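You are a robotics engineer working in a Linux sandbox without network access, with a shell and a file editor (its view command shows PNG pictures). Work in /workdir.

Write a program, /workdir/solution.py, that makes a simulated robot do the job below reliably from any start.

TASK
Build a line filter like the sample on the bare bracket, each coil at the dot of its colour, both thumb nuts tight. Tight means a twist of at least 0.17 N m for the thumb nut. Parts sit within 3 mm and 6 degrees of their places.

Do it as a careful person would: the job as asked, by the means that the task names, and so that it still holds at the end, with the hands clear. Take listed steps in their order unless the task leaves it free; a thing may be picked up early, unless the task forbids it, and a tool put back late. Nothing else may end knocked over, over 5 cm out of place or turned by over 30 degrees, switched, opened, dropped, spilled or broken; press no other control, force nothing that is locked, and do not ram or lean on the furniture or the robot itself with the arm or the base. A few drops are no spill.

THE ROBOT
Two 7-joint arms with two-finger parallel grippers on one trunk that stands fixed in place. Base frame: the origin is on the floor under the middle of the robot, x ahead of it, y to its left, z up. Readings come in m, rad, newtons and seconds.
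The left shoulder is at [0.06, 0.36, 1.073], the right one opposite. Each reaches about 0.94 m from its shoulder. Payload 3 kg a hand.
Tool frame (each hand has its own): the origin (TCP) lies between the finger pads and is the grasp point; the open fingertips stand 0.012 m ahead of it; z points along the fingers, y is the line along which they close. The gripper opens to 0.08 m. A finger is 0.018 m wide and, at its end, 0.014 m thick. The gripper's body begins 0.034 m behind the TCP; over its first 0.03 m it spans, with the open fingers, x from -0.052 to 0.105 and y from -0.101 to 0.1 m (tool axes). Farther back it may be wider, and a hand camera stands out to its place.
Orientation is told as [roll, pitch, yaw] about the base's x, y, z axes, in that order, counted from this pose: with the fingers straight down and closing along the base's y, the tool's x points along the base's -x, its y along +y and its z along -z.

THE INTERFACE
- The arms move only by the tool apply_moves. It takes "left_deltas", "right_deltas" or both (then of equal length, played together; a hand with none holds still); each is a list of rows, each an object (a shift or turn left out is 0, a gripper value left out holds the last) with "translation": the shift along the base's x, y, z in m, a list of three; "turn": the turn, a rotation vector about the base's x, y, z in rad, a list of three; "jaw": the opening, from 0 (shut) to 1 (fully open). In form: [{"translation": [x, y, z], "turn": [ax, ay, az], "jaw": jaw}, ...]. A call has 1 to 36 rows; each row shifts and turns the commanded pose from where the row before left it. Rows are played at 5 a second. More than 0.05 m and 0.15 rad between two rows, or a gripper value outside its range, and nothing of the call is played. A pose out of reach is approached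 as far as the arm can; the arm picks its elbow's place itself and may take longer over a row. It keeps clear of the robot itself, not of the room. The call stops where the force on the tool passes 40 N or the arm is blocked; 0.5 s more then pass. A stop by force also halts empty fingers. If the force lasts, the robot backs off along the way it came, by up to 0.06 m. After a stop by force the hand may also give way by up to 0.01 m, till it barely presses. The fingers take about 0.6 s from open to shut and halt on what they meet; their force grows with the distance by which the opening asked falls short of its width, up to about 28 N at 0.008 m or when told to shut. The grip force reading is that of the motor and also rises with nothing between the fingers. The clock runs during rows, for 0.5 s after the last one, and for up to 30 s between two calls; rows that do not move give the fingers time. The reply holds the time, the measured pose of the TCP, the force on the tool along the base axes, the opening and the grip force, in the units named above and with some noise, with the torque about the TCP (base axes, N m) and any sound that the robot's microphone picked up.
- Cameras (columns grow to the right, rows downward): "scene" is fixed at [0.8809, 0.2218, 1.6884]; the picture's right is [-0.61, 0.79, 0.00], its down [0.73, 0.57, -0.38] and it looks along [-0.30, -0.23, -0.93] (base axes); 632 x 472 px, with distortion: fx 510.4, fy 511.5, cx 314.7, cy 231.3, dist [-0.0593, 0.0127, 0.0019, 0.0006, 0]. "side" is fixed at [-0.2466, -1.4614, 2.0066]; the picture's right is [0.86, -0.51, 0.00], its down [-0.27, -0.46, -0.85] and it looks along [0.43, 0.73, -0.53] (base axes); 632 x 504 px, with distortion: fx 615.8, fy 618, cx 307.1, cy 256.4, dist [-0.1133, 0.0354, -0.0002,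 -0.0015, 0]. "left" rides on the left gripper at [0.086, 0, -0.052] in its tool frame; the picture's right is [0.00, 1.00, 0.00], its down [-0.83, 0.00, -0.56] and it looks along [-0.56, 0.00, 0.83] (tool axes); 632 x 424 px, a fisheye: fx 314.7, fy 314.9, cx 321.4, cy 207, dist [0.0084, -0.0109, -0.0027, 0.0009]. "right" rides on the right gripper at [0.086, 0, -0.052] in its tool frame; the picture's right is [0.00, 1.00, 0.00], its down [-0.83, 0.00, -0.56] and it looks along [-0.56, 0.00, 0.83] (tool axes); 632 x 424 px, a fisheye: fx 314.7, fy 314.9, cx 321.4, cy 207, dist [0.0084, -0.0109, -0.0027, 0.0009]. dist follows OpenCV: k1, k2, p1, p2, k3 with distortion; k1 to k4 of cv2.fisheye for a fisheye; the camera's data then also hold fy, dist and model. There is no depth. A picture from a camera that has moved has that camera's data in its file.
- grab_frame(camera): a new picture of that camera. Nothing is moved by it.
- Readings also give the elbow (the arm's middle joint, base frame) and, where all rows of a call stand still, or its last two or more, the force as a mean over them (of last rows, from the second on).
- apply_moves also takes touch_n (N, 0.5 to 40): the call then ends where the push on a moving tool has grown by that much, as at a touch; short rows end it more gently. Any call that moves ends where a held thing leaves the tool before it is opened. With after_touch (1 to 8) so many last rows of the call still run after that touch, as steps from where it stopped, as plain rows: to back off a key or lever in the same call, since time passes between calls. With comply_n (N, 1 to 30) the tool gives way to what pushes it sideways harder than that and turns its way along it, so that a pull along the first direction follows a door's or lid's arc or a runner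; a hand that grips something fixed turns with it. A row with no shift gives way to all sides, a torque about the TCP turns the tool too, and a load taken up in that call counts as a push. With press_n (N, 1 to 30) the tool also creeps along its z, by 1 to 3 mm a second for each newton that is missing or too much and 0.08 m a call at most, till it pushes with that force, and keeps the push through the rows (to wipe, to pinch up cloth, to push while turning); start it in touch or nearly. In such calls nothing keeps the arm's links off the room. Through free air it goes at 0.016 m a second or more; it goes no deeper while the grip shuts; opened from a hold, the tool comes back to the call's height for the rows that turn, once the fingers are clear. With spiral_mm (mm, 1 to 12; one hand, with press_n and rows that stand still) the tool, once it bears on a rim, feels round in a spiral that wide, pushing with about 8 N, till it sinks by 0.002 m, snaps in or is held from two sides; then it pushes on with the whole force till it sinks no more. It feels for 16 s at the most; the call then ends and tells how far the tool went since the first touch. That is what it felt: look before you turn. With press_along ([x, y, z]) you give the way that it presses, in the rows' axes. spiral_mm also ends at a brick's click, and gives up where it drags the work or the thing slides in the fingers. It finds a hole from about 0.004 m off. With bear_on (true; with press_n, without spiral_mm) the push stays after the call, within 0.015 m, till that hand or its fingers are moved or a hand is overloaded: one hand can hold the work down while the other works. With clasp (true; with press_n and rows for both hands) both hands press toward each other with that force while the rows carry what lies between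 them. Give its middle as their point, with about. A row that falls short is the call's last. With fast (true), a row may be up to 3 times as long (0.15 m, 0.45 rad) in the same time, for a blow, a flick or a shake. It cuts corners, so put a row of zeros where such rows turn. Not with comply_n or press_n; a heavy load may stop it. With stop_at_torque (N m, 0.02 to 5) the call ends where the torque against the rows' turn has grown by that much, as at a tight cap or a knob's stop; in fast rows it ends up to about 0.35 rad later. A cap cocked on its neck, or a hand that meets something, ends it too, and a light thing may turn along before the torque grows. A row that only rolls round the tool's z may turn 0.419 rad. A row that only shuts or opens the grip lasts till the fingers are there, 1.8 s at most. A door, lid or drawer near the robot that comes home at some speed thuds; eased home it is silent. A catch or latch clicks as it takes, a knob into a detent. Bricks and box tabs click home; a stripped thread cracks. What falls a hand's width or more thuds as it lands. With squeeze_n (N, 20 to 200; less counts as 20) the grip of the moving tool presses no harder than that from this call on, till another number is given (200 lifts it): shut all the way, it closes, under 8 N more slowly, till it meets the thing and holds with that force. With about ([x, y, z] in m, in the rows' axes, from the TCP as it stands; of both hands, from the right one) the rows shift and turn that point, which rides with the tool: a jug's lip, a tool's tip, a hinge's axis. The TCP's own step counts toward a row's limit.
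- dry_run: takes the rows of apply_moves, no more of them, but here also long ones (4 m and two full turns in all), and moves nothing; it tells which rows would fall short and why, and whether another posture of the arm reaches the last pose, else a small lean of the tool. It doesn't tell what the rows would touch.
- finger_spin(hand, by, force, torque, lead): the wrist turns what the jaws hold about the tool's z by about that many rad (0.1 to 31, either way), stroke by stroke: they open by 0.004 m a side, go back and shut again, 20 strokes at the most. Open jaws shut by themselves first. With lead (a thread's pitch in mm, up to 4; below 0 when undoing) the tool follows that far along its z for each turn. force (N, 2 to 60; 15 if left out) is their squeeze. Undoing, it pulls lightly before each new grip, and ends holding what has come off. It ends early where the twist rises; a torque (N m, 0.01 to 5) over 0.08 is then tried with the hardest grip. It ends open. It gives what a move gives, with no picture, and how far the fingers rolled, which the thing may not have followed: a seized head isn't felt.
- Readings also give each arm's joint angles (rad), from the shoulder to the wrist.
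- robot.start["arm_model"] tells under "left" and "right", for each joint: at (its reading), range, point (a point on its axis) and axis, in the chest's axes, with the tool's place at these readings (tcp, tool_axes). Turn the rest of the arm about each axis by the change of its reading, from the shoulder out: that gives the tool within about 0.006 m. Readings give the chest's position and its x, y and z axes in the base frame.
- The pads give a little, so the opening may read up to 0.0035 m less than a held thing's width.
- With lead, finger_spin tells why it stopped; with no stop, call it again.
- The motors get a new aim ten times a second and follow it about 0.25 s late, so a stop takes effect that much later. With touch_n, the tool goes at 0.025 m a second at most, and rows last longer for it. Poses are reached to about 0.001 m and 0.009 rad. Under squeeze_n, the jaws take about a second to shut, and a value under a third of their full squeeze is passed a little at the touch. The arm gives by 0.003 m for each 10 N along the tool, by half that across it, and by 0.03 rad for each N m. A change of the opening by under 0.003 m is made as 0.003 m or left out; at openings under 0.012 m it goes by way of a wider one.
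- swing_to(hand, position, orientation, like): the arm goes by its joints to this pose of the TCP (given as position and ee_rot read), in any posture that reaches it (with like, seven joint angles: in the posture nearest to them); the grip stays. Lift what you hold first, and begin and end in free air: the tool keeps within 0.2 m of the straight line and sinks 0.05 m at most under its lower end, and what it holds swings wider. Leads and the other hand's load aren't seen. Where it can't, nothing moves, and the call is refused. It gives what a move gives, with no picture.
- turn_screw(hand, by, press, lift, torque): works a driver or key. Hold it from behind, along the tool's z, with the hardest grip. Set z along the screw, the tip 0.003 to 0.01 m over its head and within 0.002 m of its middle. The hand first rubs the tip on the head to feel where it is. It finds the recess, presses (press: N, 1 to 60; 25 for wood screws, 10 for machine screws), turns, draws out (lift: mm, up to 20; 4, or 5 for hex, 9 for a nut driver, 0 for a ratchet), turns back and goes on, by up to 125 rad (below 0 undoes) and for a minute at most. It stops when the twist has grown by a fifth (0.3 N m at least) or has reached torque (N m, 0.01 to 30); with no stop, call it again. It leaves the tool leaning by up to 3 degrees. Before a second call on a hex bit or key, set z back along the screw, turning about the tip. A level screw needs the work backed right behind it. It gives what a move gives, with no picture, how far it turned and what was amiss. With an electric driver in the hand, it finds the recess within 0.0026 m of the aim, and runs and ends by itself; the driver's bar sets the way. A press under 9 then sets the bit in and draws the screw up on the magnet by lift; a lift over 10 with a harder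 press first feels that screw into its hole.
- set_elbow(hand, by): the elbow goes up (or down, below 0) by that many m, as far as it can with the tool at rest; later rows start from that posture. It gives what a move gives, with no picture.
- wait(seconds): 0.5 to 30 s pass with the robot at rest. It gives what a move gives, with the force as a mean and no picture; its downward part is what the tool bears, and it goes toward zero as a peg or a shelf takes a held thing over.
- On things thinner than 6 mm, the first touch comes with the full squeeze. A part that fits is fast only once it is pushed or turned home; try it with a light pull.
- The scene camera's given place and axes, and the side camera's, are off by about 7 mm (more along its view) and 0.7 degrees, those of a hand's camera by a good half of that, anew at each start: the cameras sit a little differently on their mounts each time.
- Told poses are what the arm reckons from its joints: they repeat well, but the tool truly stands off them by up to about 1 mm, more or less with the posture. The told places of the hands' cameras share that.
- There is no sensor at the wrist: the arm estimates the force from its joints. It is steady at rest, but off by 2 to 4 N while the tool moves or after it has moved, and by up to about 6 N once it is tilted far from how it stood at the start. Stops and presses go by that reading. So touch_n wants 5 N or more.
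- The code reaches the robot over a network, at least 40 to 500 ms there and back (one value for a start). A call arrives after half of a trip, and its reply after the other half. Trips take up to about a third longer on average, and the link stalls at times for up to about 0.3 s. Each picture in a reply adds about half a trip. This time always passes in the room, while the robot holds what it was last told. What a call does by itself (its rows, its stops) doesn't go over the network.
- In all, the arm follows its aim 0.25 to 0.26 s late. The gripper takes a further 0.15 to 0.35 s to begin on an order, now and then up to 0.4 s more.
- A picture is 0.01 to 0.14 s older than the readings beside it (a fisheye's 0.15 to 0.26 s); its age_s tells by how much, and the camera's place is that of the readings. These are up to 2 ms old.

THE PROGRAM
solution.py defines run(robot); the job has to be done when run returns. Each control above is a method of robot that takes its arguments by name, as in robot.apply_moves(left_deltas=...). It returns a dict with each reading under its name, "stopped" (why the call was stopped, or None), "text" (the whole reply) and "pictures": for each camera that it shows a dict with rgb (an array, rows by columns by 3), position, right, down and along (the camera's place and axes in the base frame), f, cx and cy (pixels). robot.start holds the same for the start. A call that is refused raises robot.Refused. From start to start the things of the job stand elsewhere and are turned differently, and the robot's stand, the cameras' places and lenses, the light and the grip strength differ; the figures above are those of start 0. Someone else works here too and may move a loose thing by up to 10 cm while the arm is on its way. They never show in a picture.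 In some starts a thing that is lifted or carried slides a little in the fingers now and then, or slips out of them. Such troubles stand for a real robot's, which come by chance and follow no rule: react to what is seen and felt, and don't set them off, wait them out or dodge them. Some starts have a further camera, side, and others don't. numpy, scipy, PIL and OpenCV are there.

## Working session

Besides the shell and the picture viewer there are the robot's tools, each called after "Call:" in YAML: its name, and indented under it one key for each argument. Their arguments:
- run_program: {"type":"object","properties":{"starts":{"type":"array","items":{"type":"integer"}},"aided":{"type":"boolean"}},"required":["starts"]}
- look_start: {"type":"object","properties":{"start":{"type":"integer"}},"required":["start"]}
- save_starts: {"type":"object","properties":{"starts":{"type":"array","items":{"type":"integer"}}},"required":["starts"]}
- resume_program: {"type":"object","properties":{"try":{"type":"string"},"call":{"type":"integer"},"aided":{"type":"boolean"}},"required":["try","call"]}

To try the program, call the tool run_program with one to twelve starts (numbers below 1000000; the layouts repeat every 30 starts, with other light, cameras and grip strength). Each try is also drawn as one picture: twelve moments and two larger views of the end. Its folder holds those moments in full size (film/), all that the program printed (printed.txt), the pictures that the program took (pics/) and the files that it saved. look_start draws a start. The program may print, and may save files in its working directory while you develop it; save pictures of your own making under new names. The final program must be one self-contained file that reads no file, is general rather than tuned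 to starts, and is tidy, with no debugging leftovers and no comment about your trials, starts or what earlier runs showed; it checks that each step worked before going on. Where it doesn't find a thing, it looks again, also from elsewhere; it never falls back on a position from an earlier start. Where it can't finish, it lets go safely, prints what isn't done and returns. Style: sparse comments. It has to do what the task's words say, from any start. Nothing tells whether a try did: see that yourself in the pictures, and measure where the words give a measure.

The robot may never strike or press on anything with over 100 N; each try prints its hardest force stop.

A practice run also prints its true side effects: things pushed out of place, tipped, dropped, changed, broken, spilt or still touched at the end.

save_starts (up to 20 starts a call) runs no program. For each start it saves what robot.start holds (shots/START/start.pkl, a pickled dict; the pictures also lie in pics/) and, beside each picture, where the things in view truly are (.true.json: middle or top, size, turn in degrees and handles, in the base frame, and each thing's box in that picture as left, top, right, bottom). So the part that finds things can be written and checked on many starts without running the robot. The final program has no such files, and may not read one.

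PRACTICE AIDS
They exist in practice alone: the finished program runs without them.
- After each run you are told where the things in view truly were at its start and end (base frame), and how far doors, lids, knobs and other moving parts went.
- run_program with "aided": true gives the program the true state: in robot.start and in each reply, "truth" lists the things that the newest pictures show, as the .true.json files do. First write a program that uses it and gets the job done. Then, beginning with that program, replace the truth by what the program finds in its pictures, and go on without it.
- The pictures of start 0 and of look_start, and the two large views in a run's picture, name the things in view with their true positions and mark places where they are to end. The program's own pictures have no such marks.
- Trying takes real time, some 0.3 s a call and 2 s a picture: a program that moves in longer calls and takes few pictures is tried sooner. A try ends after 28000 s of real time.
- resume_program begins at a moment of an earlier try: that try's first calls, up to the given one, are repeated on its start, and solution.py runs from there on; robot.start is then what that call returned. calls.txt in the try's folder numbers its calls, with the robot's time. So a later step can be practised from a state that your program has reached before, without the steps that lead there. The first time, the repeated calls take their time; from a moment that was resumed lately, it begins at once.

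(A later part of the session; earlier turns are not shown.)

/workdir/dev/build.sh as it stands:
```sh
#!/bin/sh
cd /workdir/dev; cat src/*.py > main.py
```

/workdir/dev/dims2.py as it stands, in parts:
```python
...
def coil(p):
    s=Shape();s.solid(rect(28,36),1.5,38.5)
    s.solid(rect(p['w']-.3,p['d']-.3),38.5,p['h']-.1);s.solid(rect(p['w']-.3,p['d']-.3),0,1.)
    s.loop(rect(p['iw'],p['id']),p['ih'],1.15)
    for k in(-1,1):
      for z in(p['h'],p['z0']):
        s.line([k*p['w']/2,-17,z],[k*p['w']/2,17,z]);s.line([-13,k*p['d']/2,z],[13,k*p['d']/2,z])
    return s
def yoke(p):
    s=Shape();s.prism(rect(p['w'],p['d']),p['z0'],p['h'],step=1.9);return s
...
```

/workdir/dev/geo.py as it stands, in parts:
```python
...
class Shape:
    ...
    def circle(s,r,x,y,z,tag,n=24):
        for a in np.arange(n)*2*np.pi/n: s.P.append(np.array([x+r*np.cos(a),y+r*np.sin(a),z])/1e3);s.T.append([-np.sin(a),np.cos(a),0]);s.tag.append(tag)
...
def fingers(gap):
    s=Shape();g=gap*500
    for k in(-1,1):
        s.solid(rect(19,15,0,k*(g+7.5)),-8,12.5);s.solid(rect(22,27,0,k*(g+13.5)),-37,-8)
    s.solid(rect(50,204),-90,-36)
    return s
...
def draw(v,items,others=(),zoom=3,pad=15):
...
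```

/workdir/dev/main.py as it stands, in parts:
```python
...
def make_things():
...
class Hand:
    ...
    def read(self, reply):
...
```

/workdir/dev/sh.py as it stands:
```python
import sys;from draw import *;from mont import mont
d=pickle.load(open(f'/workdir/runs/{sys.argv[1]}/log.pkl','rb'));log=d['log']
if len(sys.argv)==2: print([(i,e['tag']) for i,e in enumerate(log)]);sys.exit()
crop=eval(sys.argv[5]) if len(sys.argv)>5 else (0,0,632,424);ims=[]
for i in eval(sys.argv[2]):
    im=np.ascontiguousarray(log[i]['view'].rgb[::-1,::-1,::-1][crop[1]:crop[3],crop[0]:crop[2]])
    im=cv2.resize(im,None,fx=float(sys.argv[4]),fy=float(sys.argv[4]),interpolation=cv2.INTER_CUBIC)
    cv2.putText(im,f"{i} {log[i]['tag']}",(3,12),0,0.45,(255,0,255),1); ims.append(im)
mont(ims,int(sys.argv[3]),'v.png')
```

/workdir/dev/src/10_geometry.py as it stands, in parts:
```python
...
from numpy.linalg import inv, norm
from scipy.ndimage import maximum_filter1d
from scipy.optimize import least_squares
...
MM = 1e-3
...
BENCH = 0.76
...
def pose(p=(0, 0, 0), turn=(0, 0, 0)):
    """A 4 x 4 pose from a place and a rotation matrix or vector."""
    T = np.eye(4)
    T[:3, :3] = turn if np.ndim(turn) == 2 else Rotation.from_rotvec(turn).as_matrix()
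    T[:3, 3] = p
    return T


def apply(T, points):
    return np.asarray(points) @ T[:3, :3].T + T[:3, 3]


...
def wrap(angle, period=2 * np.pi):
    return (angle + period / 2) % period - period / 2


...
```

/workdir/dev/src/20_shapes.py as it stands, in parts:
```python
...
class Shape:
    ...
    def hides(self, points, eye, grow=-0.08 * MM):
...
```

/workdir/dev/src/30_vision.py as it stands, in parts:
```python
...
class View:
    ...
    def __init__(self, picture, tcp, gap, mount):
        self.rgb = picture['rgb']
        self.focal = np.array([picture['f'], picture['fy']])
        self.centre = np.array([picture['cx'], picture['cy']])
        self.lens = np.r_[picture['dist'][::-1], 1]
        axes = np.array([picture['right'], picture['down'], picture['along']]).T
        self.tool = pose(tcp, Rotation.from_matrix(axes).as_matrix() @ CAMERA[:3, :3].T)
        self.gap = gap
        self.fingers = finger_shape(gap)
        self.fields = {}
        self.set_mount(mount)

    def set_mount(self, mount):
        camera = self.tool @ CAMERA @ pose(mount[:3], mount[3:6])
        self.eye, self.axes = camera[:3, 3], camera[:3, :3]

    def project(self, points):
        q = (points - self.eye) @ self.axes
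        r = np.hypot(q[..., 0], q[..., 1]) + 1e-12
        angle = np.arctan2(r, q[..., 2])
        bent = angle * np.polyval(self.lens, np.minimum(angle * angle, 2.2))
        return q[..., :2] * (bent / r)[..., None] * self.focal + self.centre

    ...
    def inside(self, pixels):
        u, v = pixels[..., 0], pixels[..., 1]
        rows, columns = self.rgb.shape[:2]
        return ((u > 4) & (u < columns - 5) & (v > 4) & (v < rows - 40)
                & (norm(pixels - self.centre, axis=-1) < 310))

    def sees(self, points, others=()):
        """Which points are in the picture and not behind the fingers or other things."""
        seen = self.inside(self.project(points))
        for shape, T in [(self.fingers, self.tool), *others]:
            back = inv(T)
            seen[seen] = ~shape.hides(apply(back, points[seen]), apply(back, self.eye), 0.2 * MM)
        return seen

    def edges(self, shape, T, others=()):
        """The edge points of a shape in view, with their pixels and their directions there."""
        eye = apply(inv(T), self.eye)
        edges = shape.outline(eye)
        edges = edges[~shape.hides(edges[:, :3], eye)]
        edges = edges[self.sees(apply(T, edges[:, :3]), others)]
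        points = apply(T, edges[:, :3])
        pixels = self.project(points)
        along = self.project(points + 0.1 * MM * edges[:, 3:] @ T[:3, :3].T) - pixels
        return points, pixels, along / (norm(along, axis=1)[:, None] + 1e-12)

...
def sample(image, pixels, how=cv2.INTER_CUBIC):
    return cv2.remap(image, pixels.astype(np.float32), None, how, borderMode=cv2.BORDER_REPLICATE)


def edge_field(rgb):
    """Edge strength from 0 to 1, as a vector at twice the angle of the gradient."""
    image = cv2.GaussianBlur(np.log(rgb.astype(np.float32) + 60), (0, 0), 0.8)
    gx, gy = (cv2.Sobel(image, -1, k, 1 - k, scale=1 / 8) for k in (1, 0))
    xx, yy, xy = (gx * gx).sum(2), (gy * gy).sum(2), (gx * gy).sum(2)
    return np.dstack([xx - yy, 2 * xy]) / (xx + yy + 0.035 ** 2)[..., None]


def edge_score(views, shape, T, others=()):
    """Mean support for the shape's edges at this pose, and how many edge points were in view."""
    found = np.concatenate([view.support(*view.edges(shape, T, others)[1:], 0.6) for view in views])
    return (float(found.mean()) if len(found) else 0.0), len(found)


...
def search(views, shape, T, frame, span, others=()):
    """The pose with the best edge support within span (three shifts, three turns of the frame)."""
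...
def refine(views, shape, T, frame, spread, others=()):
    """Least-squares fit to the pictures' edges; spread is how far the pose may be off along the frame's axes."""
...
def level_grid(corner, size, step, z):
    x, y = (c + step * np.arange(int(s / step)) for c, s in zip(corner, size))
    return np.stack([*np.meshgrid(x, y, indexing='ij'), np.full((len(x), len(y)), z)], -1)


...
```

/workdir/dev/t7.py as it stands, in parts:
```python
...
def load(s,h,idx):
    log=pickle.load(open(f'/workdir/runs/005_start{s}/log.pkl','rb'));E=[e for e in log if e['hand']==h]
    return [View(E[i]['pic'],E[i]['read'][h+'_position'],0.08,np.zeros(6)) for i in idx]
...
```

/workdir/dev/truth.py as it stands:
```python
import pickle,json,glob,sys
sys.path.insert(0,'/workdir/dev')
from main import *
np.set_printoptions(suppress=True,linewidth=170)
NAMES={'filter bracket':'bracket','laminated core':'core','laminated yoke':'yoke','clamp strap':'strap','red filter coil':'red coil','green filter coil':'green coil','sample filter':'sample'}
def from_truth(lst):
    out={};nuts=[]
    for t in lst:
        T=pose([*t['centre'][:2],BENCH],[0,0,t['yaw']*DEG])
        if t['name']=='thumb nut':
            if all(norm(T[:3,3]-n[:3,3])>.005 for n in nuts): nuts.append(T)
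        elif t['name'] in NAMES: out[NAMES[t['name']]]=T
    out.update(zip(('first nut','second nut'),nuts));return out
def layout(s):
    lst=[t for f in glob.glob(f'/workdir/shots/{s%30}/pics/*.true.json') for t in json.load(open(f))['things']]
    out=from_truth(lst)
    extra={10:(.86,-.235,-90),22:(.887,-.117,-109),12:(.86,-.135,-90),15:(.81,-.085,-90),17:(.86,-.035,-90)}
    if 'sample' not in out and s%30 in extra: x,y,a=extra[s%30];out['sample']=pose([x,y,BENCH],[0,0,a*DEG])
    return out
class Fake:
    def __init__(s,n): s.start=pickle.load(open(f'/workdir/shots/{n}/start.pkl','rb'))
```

```bash
cd /workdir/runs; for d in $(ls -d 010_*); do echo == $d; cat $d/trace.txt | grep -v "gap\|refit bracket True" | cut -c1-150; done
```

```text
== 010_start1
[26 50s] PICK core left cost 0.8 at [-22.   0.  53.] w 0.022 lean 0
[29 56s]   #8 refit core True [-0.11  0.3  -0.28][-0.   0.  -0.8] [  0.45 180.  ] 
[36 68s]   #9 load [0.39 0.05 0.  ] [-0.   0.5 -0.1] [ 0.66 85.  ]
[42 78s]     feel_in stop [0.41 0.19 5.26] [ 0.1  0.2 -0.1] [-0.1  1.1 -2.9]
[46 82s]     feel_in stop [-0.09  0.31  5.17] [ 0.2 -0.2 -0.1] [-1.7 -0.2 -4.6]
[49 86s]     feel_in stop [ 0.53 -0.42  5.32] [-0.2 -0.  -0.1] [-0.6 -0.4 -3.9]
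[55 93s]     feel_in stop [0.13 0.38 5.42] [-0.2 -0.  -0.1] [-0.1  0.5 -3.7]
[59 98s]     feel_in free [-0.28 -0.83  2.14] [-0.5 -0.2 -0.1] [ 2.2 -2.3 -1.9]
[60 99s]     lower free [ 0.09 -0.1   1.28] [-0.6 -0.   0. ] [0.2 0.5 2.3]
[65 106s]   #10 refit core True [-0.2  -0.44  0.03][-0.  -0.   0.2] [  0.61 253.  ] inB [-0.2  -0.44 16.03][-0.  -0.   0.2]
[65 106s] CHECKPOINT core call 65
[65 106s] PICK red coil left cost 0.6 at [ 0.  0. 40.] w 0.04 lean 0
[68 114s]   #11 refit red coil True [-0.23 -0.03 -0.2 ][-0.   0.   0.4] [  0.72 141.  ] 
[75 130s]   #12 load [ 0.57 -0.05 -0.41] [0.  0.3 0. ] [  0.78 116.  ]
[75 130s]   #12 refit core True [-0.15  0.05  0.01][ 0.   0.  -0.1] [  0.55 293.  ] inB [-0.35 -0.39 16.04][0. 0. 0.]
[82 140s]     feel_in free [ 0.36  0.1  37.99] [0.1 0.1 0.2] [ 0.3  0.7 -1.3]
[83 144s]     lower free [0.42 0.21 0.39] [-0.1  0.   0.1] [-1.9  0.7  4.7]
[88 151s]   #13 refit red coil True [-0.75  0.46  0.2 ][ 0.  -0.  -0.2] [  0.73 105.  ] inB [-25.1    0.05  30.24][ 0.  -0.  -0.2]
[88 151s] CHECKPOINT red coil call 88
[88 151s] PICK green coil left cost 0.0 at [ 0.  0. 40.] w 0.04 lean 0
[91 158s]   #14 refit green coil True [ 0.48 -0.76 -0.09][-0.   0.   0.4] [  0.76 141.  ] 
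[98 170s]   #15 load [-0.04 -0.04 -0.38] [-0.   0.2  0. ] [  0.79 117.  ]
[98 170s]   #15 refit core True [ 0.52  0.53 -0.12][-0.  -0.  -1.4] [  0.52 192.  ] inB [ 0.16  0.14 15.92][-0.   0.  -1.3]
[104 179s]     feel_in free [ 0.17  0.32 38.16] [ 0.1  0.1 -0.3] [ 1.  -0.4 -1. ]
[105 184s]     lower free [ 0.46 -0.22  0.36] [ 0.2 -0.1 -0.3] [-2.2  0.6  4.4]
[110 191s]   #16 refit green coil True [0.39 0.43 0.07][-0.  -0.  -0.2] [ 0.74 93.  ] inB [24.56  0.01 29.99][-0.  -0.  -1.5]
[110 191s] CHECKPOINT green coil call 110
[110 191s] PICK yoke right cost 0.5 at [ 0.  0. 14.] w 0.022 lean 5
[114 203s]   #17 refit yoke True [-1.04  0.51  0.88][ 0. -0.  0.] [  0.7 110. ] 
[116 206s] TROUBLE something is in the way at the yoke
== 010_start15
[26 54s] PICK core left cost 0.8 at [-23.   0.  53.] w 0.022 lean 0
[29 60s]   #8 refit core True [ 0.31 -0.64  0.11][-0.  -0.   0.4] [  0.75 177.  ] 
[36 72s]   #9 load [ 0.04 -0.16  0.12] [0.1 0.3 0.2] [ 0.69 85.  ]
[43 82s]     feel_in free [0.03 0.63 0.77] [-0.2 -0.1  0.3] [ 0.   0.  -2.4]
[44 84s]     lower free [0.1  0.63 0.52] [-0.1 -0.1  0.3] [-1.1  0.1  2.8]
[49 91s]   #10 refit core True [-0.71 -0.2   0.21][-0.  -0.   0.3] [  0.61 246.  ] inB [-0.71 -0.2  16.21][-0.  -0.   0.3]
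[49 91s] CHECKPOINT core call 49
[49 91s] PICK red coil left cost 0.0 at [ 0. -0. 40.] w 0.04 lean 0
[52 96s]   #11 refit red coil True [ 0.36 -0.96 -0.01][-0.  -0.  -0.5] [  0.8 139. ] 
[59 109s]   #12 load [ 0.23 -0.07 -0.62] [ 0.1  0.2 -0. ] [  0.72 115.  ]
[59 109s]   #12 refit core True [ 0.03 -0.01  0.08][ 0.   0.  -0.1] [  0.58 273.  ] inB [-0.68 -0.21 16.3 ][0.  0.  0.2]
[64 117s]     feel_in free [-0.19  0.35 37.61] [-0.2  0.2  0.1] [ 0.   0.  -0.6]
[65 121s]     lower free [ 0.1  -0.01  0.31] [-0.2  0.   0.1] [-0.7  1.1  3.7]
[70 129s]   #13 refit red coil True [-0.83  0.16  0.13][ 0.  -0.  -0.3] [  0.76 104.  ] inB [-25.51  -0.14  30.43][ 0.  -0.  -0.1]
[70 129s] CHECKPOINT red coil call 70
[70 129s] PICK green coil left cost 0.0 at [-0.  0. 40.] w 0.04 lean 0
[73 133s]   #14 refit green coil True [-0.29  0.68  0.26][ 0.  -0.   0.1] [  0.79 139.  ] 
[80 145s]   #15 load [ 0.3  -0.06  0.01] [0.1 0.1 0.1] [  0.79 115.  ]
[80 145s]   #15 refit core True [ 0.19  0.79 -0.13][-0. -0. -1.] [  0.63 189.  ] inB [-0.49  0.58 16.17][ 0.  -0.  -0.8]
[88 156s]     feel_in free [-0.16  0.46 37.47] [ 0.1  0.1 -0.1] [ 1.  -0.5 -1. ]
[89 162s]     lower free [-0.08  0.44  0.07] [ 0.2  0.1 -0.1] [-1.4  1.3  4. ]
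[94 168s]   #16 refit green coil True [-0.41 -0.07 -0.16][ 0.  -0.  -0.3] [ 0.79 92.  ] inB [23.92  0.31 30.01][  0.   -0.  178.9]
[94 168s] CHECKPOINT green coil call 94
[94 168s] TROUBLE no grip
== 010_start29
[26 50s] PICK core right cost 0.8 at [22.  0. 53.] w 0.022 lean 0
[29 56s]   #8 refit core True [ 0.81 -0.03  0.39][-0.  -0.   0.5] [  0.6 206. ] 
[36 68s]   #9 load [ 0.    0.16 -0.57] [-0.2  0.   0.1] [  0.53 147.  ]
[44 80s]     feel_in free [ 0.   -0.05  0.95] [ 0.1 -0.1 -0.2] [-0.4  0.6 -2.2]
[45 81s]     lower free [0.15 0.36 0.45] [ 0.1 -0.1 -0.2] [ 0.1 -0.8  1.8]
[50 87s]   #10 refit core False [0. 0. 0.][ 0.  0. -0.] [  0.37 302.  ] inB [-0. -0. 16.][  0.   0. 180.]
[50 87s] TROUBLE the core is not in its place
```

```bash
cd /workdir/dev
cat > src/35_finding.py <<'E'
# ---------------------------------------------------------------- finding things

def looks_like(tone, colours):
    """Which colours, relative to the bench's own, fit the tone."""
    r, g, b = colours.T
    return {'red': (r > 1.4 * g) & (b > 0.75 * g), 'green': (g > 1.25 * r) & (g > 0.9 * b),
            'iron': (g < 0.72) & (r < 1.4 * g) & (r > 0.8 * g) & (b < 1.35 * g),
            'board': (g < 0.8) & (r > 1.08 * g), 'brass': (b < 0.8 * r) & (r < 1.8 * g) & (r > 0.3),
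            'steel': (g > 0.3) & (r < 1.25 * g) & (b > 0.85 * g),
            'bench': (g > 0.55) & (r < 1.25 * g) & (r > 0.85 * g) & (abs(b - 0.95 * g) < 0.25 * g)}[tone]


def tone_score(views, shape, T, others=()):
    """The share of the shape's coloured faces that shows its colour."""
    shares = []
    for tone in set(shape.tones) - {''}:
        points, fits = shape.skin[shape.tones == tone], []
        for view in views:
            front = apply(T, points[~shape.hides(points, apply(inv(T), view.eye))])
            fits += [looks_like(tone, view.colours(front[view.sees(front, others)]))]
        shares.append(np.concatenate(fits).sum() / (sum(map(len, fits)) + 1))
    return np.mean(shares)


class Overview:
    """Views of the whole bench, laid flat at any height and searched for outlines."""
    CORNER, SIZE, STEP = (0.46, -0.42), (0.54, 1.0), 2 * MM

    def __init__(self, groups):
        self.groups = groups
        self.views = [view for group in groups for view in group]
        self.grid = level_grid(self.CORNER, self.SIZE, self.STEP, BENCH)
        self.spectra = {}

    def spectrum(self, level):
        if level not in self.spectra:
            fine = level_grid(np.subtract(self.CORNER, self.STEP / 4), self.SIZE, self.STEP / 2, BENCH + level * MM)
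            total, weight = 0, 0.5
            for view in self.views:
                pixels = view.project(fine)
                seen = view.inside(pixels) & ~view.finger_mask(pixels) & (norm(fine - view.eye, axis=2) < 0.48)
                total = total + edge_field(sample(view.rgb, pixels, cv2.INTER_LINEAR)) * seen[..., None]
                weight = weight + seen
            field = cv2.GaussianBlur(np.float32(total / weight[..., None]), (0, 0), 1)
            field = cv2.resize(field, self.grid.shape[1::-1], interpolation=cv2.INTER_AREA)
            self.spectra[level] = fft2(field[..., 0] + 1j * field[..., 1])
        return self.spectra[level]

    def candidates(self, shape, rest, period, count):
        """Poses of the shape, lying as in rest, at which its upper edges match best."""
        points, along = apply(rest, shape.edges[:, :3]), shape.edges[:, 3:] @ rest[:3, :3].T
        upper = ~shape.hides(apply(inv(rest), points + 0.8 * MM * Z), apply(inv(rest), 50 * Z), 0.5 * MM)
        upper &= abs(along[:, 2]) < 0.1
        points, along = points[upper], along[upper]
        levels = np.rint(points[:, 2] / (3 * MM)) * 3
        best, best_yaw = np.zeros((2, *self.grid.shape[:2]))
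        for yaw in np.arange(0, period, 1.4 * self.STEP / norm(points[:, :2], axis=1).max()):
            spots = (points[:, 0] + 1j * points[:, 1]) * np.exp(1j * yaw) / self.STEP
            facing = ((along[:, 0] - 1j * along[:, 1]) * np.exp(-1j * yaw)) ** 2
            total = 0
            for level in set(levels):
                here, stamp = levels == level, np.zeros(best.shape, np.complex64)
                np.add.at(stamp, (np.rint(spots.real[here]).astype(int), np.rint(spots.imag[here]).astype(int)), facing[here])
                total = total + self.spectrum(level) * fft2(stamp).conj()
            score = ifft2(total).real
            best_yaw[score > best] = yaw
            best = np.maximum(best, score)
        peaks = np.argwhere((best == maximum_filter(best, 11)) & (best > 0))
        peaks = peaks[np.argsort(-best[tuple(peaks.T)])[:count]]
        return [pose(self.grid[i, j], best_yaw[i, j] * Z) @ rest for i, j in peaks]

    def nearest_views(self, T):
        return min(self.groups, key=lambda group: np.mean([norm(v.eye - T[:3, 3]) for v in group]))

    def confirm(self, thing, T, others):
        """Fits the thing near T; returns how sure that is, and the pose."""
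        views, turn = self.nearest_views(T), 0.06 * (not thing.round)
        T = search(views, thing.shape, T, pose(T[:3, 3]), [3 * MM, 3 * MM, 0, 0, 0, turn], others)
        T = refine(views, thing.shape, T, pose(T[:3, 3]), [2 * MM, 2 * MM, 0.3 * MM, 1e-4, 1e-4, 0.03], others)
        score, count = edge_score(views, thing.shape, T, others)
        return score * min(1, count / 60), tone_score(views, thing.shape, T, others), T


E
python3 - <<'E'
p='src/30_vision.py';s=open(p).read()
s=s.replace("""    def edges(self, shape, T, others=()):""","""    def finger_mask(self, pixels):
        mask = np.zeros(self.rgb.shape[:2], np.uint8)
        for u, v in self.project(apply(self.tool, self.fingers.skin)):
            cv2.circle(mask, (int(u), int(v)), 12, 1, -1)
        return sample(mask, pixels, cv2.INTER_NEAREST) > 0

    def colours(self, points):
        \"\"\"The colours at these points, relative to the bench's.\"\"\"
        u, v = np.rint(self.project(points)).astype(int).T
        return self.rgb[v, u] / self.white

    def edges(self, shape, T, others=()):""")
s=s.replace("""        self.gap = gap
""","""        middle = self.rgb[40:300:4, 140:500:4].reshape(-1, 3)
        self.white = np.median(middle[middle[:, 1] >= np.median(middle[:, 1])], 0)
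        self.gap = gap
""")
open(p,'w').write(s)
p='src/10_geometry.py';s=open(p).read()
s=s.replace("from scipy.ndimage import maximum_filter1d","from scipy.fft import fft2, ifft2\nfrom scipy.ndimage import maximum_filter, maximum_filter1d")
open(p,'w').write(s)
E
sh build.sh
cat > data.py <<'E'
from truth import *
import t7
def fix(v):
    middle=v.rgb[40:300:4,140:500:4].reshape(-1,3);v.white=np.median(middle[middle[:,1]>=np.median(middle[:,1])],0);v.fields={};return v
def surveys(pat='*'):
    M=pickle.load(open('/workdir/dev/mounts3.pkl','rb'))
    for d in sorted(glob.glob(f'/workdir/runs/{pat}')):
        run=d.split('/')[-1];s=int(run.split('start')[1])
        if run[:3]=='005':
            G=[t7.load(s,h,(0,1,3,7)) for h in('left','right')]
            for g,h in zip(G,('left','right')):
                for v in g:v.set_mount(M[s,h][0])
            yield run,s,G,layout(s)
        elif run[:3]>='009' and glob.glob(d+'/log.pkl'):
            D=pickle.load(open(d+'/log.pkl','rb'));G=[[fix(e['view']) for e in D['log'][:8] if e['hand']==h] for h in('left','right')]
            for g,h in zip(G,('left','right')):
                for v in g:v.set_mount(D['mounts'][h][0])
            L=layout(s)
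            if D['log'][0].get('truth'):L={**L,**{k:v for k,v in from_truth([t for e in D['log'][:8] for t in e['truth']]).items() if 'nut' not in k}}
            yield run,s,G,L
E
cat > t15.py <<'E'
from data import *
import time
W=make_things()
for run,s,G,L in surveys(sys.argv[1]):
    O=Overview(G);t=time.time();out=[]
    for n in('sample','bracket','core','red coil','green coil','yoke','strap','first nut'):
        th=W[n];C=O.candidates(th.shape,np.eye(4),0.01 if th.round else 2*np.pi if n in('sample','bracket') else np.pi,6 if n not in('sample','bracket') else 2)
        R=[O.confirm(th,T,()) for T in C];tr=[L.get(n)] if not th.round else [L['first nut'],L['second nut']]
        good=[any(T is not None and norm((T-r[2])[:2,3])<.004 for T in tr) for r in R]
        f=[r for r,g in zip(R,good) if not g];f=max(f,key=lambda r:r[0]*(.3+r[1])) if f else (0,0)
        out.append(n[:4]+' '+','.join(f'{i}:{r[0]:.2f}/{r[1]:.2f}' for i,(r,g) in enumerate(zip(R,good)) if g)+f' x{f[0]:.2f}/{f[1]:.2f} |')
    print(run[4:],*out,round(time.time()-t))
E
python3 t15.py '*'
```

```text
start0 samp 0:0.66/0.83 x0.55/0.40 | brac 0:0.72/0.81 x0.44/0.63 | core 0:0.62/0.79 x0.30/0.43 | red  1:0.77/0.46 x0.76/0.00 | gree 0:0.76/0.23 x0.77/0.00 | yoke 1:0.65/0.98 x0.40/0.96 | stra 0:0.43/1.00 x0.45/0.79 | firs 0:0.82/0.96,1:0.74/0.58 x0.34/0.79 | 14
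start10 samp 0:0.63/0.81 x0.49/0.49 | brac 0:0.66/0.79 x0.49/0.68 | core 0:0.58/0.85 x0.29/0.71 | red  0:0.75/0.47 x0.65/0.00 | gree 1:0.65/0.50 x0.75/0.00 | yoke 5:0.55/0.82 x0.45/0.93 | stra 0:0.54/1.00 x0.39/0.55 | firs 0:0.82/0.93,1:0.75/0.96 x0.32/0.68 | 14
start13 samp 0:0.67/0.84 x0.47/0.40 | brac 0:0.71/0.76 x0.50/0.66 | core 1:0.59/0.97 x0.14/0.67 | red  0:0.75/0.64 x0.76/0.00 | gree 1:0.76/0.52 x0.75/0.00 | yoke 0:0.73/0.82 x0.41/0.86 | stra 0:0.57/0.99 x0.45/0.61 | firs 0:0.86/0.89,1:0.86/0.92 x0.34/0.74 | 15
start2 samp 0:0.69/0.81 x0.46/0.37 | brac 0:0.66/0.71 x0.38/0.56 | core 0:0.59/0.75 x0.13/0.61 | red  0:0.74/0.62 x0.75/0.00 | gree 1:0.75/0.54 x0.74/0.00 | yoke 0:0.74/0.91 x0.50/0.81 | stra 0:0.58/0.99 x0.34/0.87 | firs 0:0.83/0.92,1:0.85/0.94 x0.36/0.79 | 13
start22 samp 0:0.64/0.84 x0.56/0.48 | brac 0:0.66/0.74 x0.51/0.70 | core 0:0.68/0.74 x0.25/0.85 | red  0:0.73/0.34 x0.75/0.00 | gree 1:0.75/0.36 x0.73/0.00 | yoke 0:0.71/0.81 x0.50/0.83 | stra 2:0.56/1.00 x0.31/0.96 | firs 0:0.83/0.90,1:0.81/0.90 x0.34/0.58 | 14
start7 samp 0:0.68/0.82 x0.48/0.42 | brac 0:0.69/0.77 x0.49/0.62 | core 0:0.61/0.98 x0.18/0.47 | red  0:0.73/0.34 x0.74/0.00 | gree 1:0.74/0.28 x0.73/0.00 | yoke 0:0.70/0.65 x0.45/0.91 | stra 0:0.58/0.99 x0.42/0.64 | firs 0:0.88/0.94,1:0.79/0.76 x0.35/0.73 | 15
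start15 samp 0:0.70/0.81 x0.39/0.39 | brac 0:0.69/0.79 x0.44/0.58 | core 0:0.64/0.98 x0.15/0.81 | red  1:0.75/0.59 x0.73/0.00 | gree 0:0.73/0.18 x0.75/0.00 | yoke 0:0.79/0.94 x0.39/0.99 | stra 0:0.58/1.00 x0.44/0.82 | firs 0:0.88/0.94,1:0.89/0.87 x0.38/0.69 | 16
start2 samp 0:0.69/0.80 x0.46/0.37 | brac 0:0.66/0.71 x0.38/0.55 | core 0:0.58/0.83 x0.15/0.63 | red  0:0.75/0.62 x0.76/0.00 | gree 1:0.76/0.54 x0.75/0.00 | yoke 0:0.74/0.89 x0.50/0.81 | stra 0:0.58/1.00 x0.35/0.86 | firs 0:0.86/0.94,1:0.83/0.93 x0.35/0.79 | 18
start4 samp 0:0.71/0.82 x0.61/0.40 | brac 0:0.69/0.77 x0.41/0.59 | core 0:0.66/0.96 x0.19/0.62 | red  0:0.76/0.54 x0.77/0.00 | gree 1:0.77/0.14 x0.76/0.00 | yoke 1:0.72/0.95 x0.48/0.96 | stra 0:0.53/1.00 x0.46/0.75 | firs 0:0.84/0.95,1:0.81/0.84 x0.34/0.79 | 17
start1 samp 0:0.70/0.80 x0.46/0.39 | brac 0:0.71/0.74 x0.41/0.54 | core 0:0.58/0.91 x0.38/0.94 | red  1:0.78/0.67 x0.75/0.00 | gree 0:0.75/0.36 x0.78/0.00 | yoke 0:0.67/0.84 x0.57/0.99 | stra 0:0.62/1.00 x0.43/0.88 | firs 0:0.85/0.93,1:0.83/0.96 x0.36/0.84 | 15
start15 samp 0:0.69/0.81 x0.39/0.39 | brac 0:0.70/0.79 x0.43/0.58 | core 0:0.65/0.97 x0.15/0.80 | red  1:0.75/0.58 x0.73/0.00 | gree 0:0.73/0.20 x0.75/0.00 | yoke 0:0.78/0.95 x0.40/0.98 | stra 0:0.57/1.00 x0.44/0.81 | firs 0:0.88/0.94,1:0.88/0.88 x0.38/0.78 | 14
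start29 samp 0:0.66/0.80 x0.46/0.36 | brac 0:0.66/0.77 x0.44/0.60 | core 0:0.64/0.81 x0.31/0.68 | red  0:0.76/0.45 x0.83/0.00 | gree 1:0.83/0.50 x0.76/0.00 | yoke 0:0.70/0.68 x0.53/0.87 | stra 0:0.46/1.00 x0.41/0.74 | firs 0:0.81/0.95,1:0.77/0.89 x0.44/0.62 | 14
```

```bash
cd /workdir && ls dev dev/src runs && wc -l dev/src/*.py
```

```text
dev:
__pycache__
base.py
build.sh
cam.py
data.py
dims.py
dims2.py
draw.py
geo.py
lab.py
main.py
mont.py
mounts.pkl
mounts2.pkl
mounts3.pkl
ortho.py
sh.py
show.py
src
t1.py
t10.py
t11.py
t12.py
t13.py
t14.py
t15.py
t2.py
t3.py
t4.py
t5.py
t6.py
t7.py
t8.py
t9.py
truth.py
v.png
v2.png
wrap.py

dev/src:
10_geometry.py
20_shapes.py
25_things.py
30_vision.py
35_finding.py
40_hand.py
50_plan.py
60_job.py

runs:
003_start0
004_start0
005_start0
005_start10
005_start13
005_start2
005_start22
005_start7
006_start4
007_start2
007_start3
008_start18
008_start2
008_start9
009_start15
009_start2
009_start4
010_start1
010_start15
010_start29
   64 dev/src/10_geometry.py
  177 dev/src/20_shapes.py
   43 dev/src/25_things.py
  261 dev/src/30_vision.py
   83 dev/src/35_finding.py
  140 dev/src/40_hand.py
   68 dev/src/50_plan.py
  187 dev/src/60_job.py
 1023 total
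```

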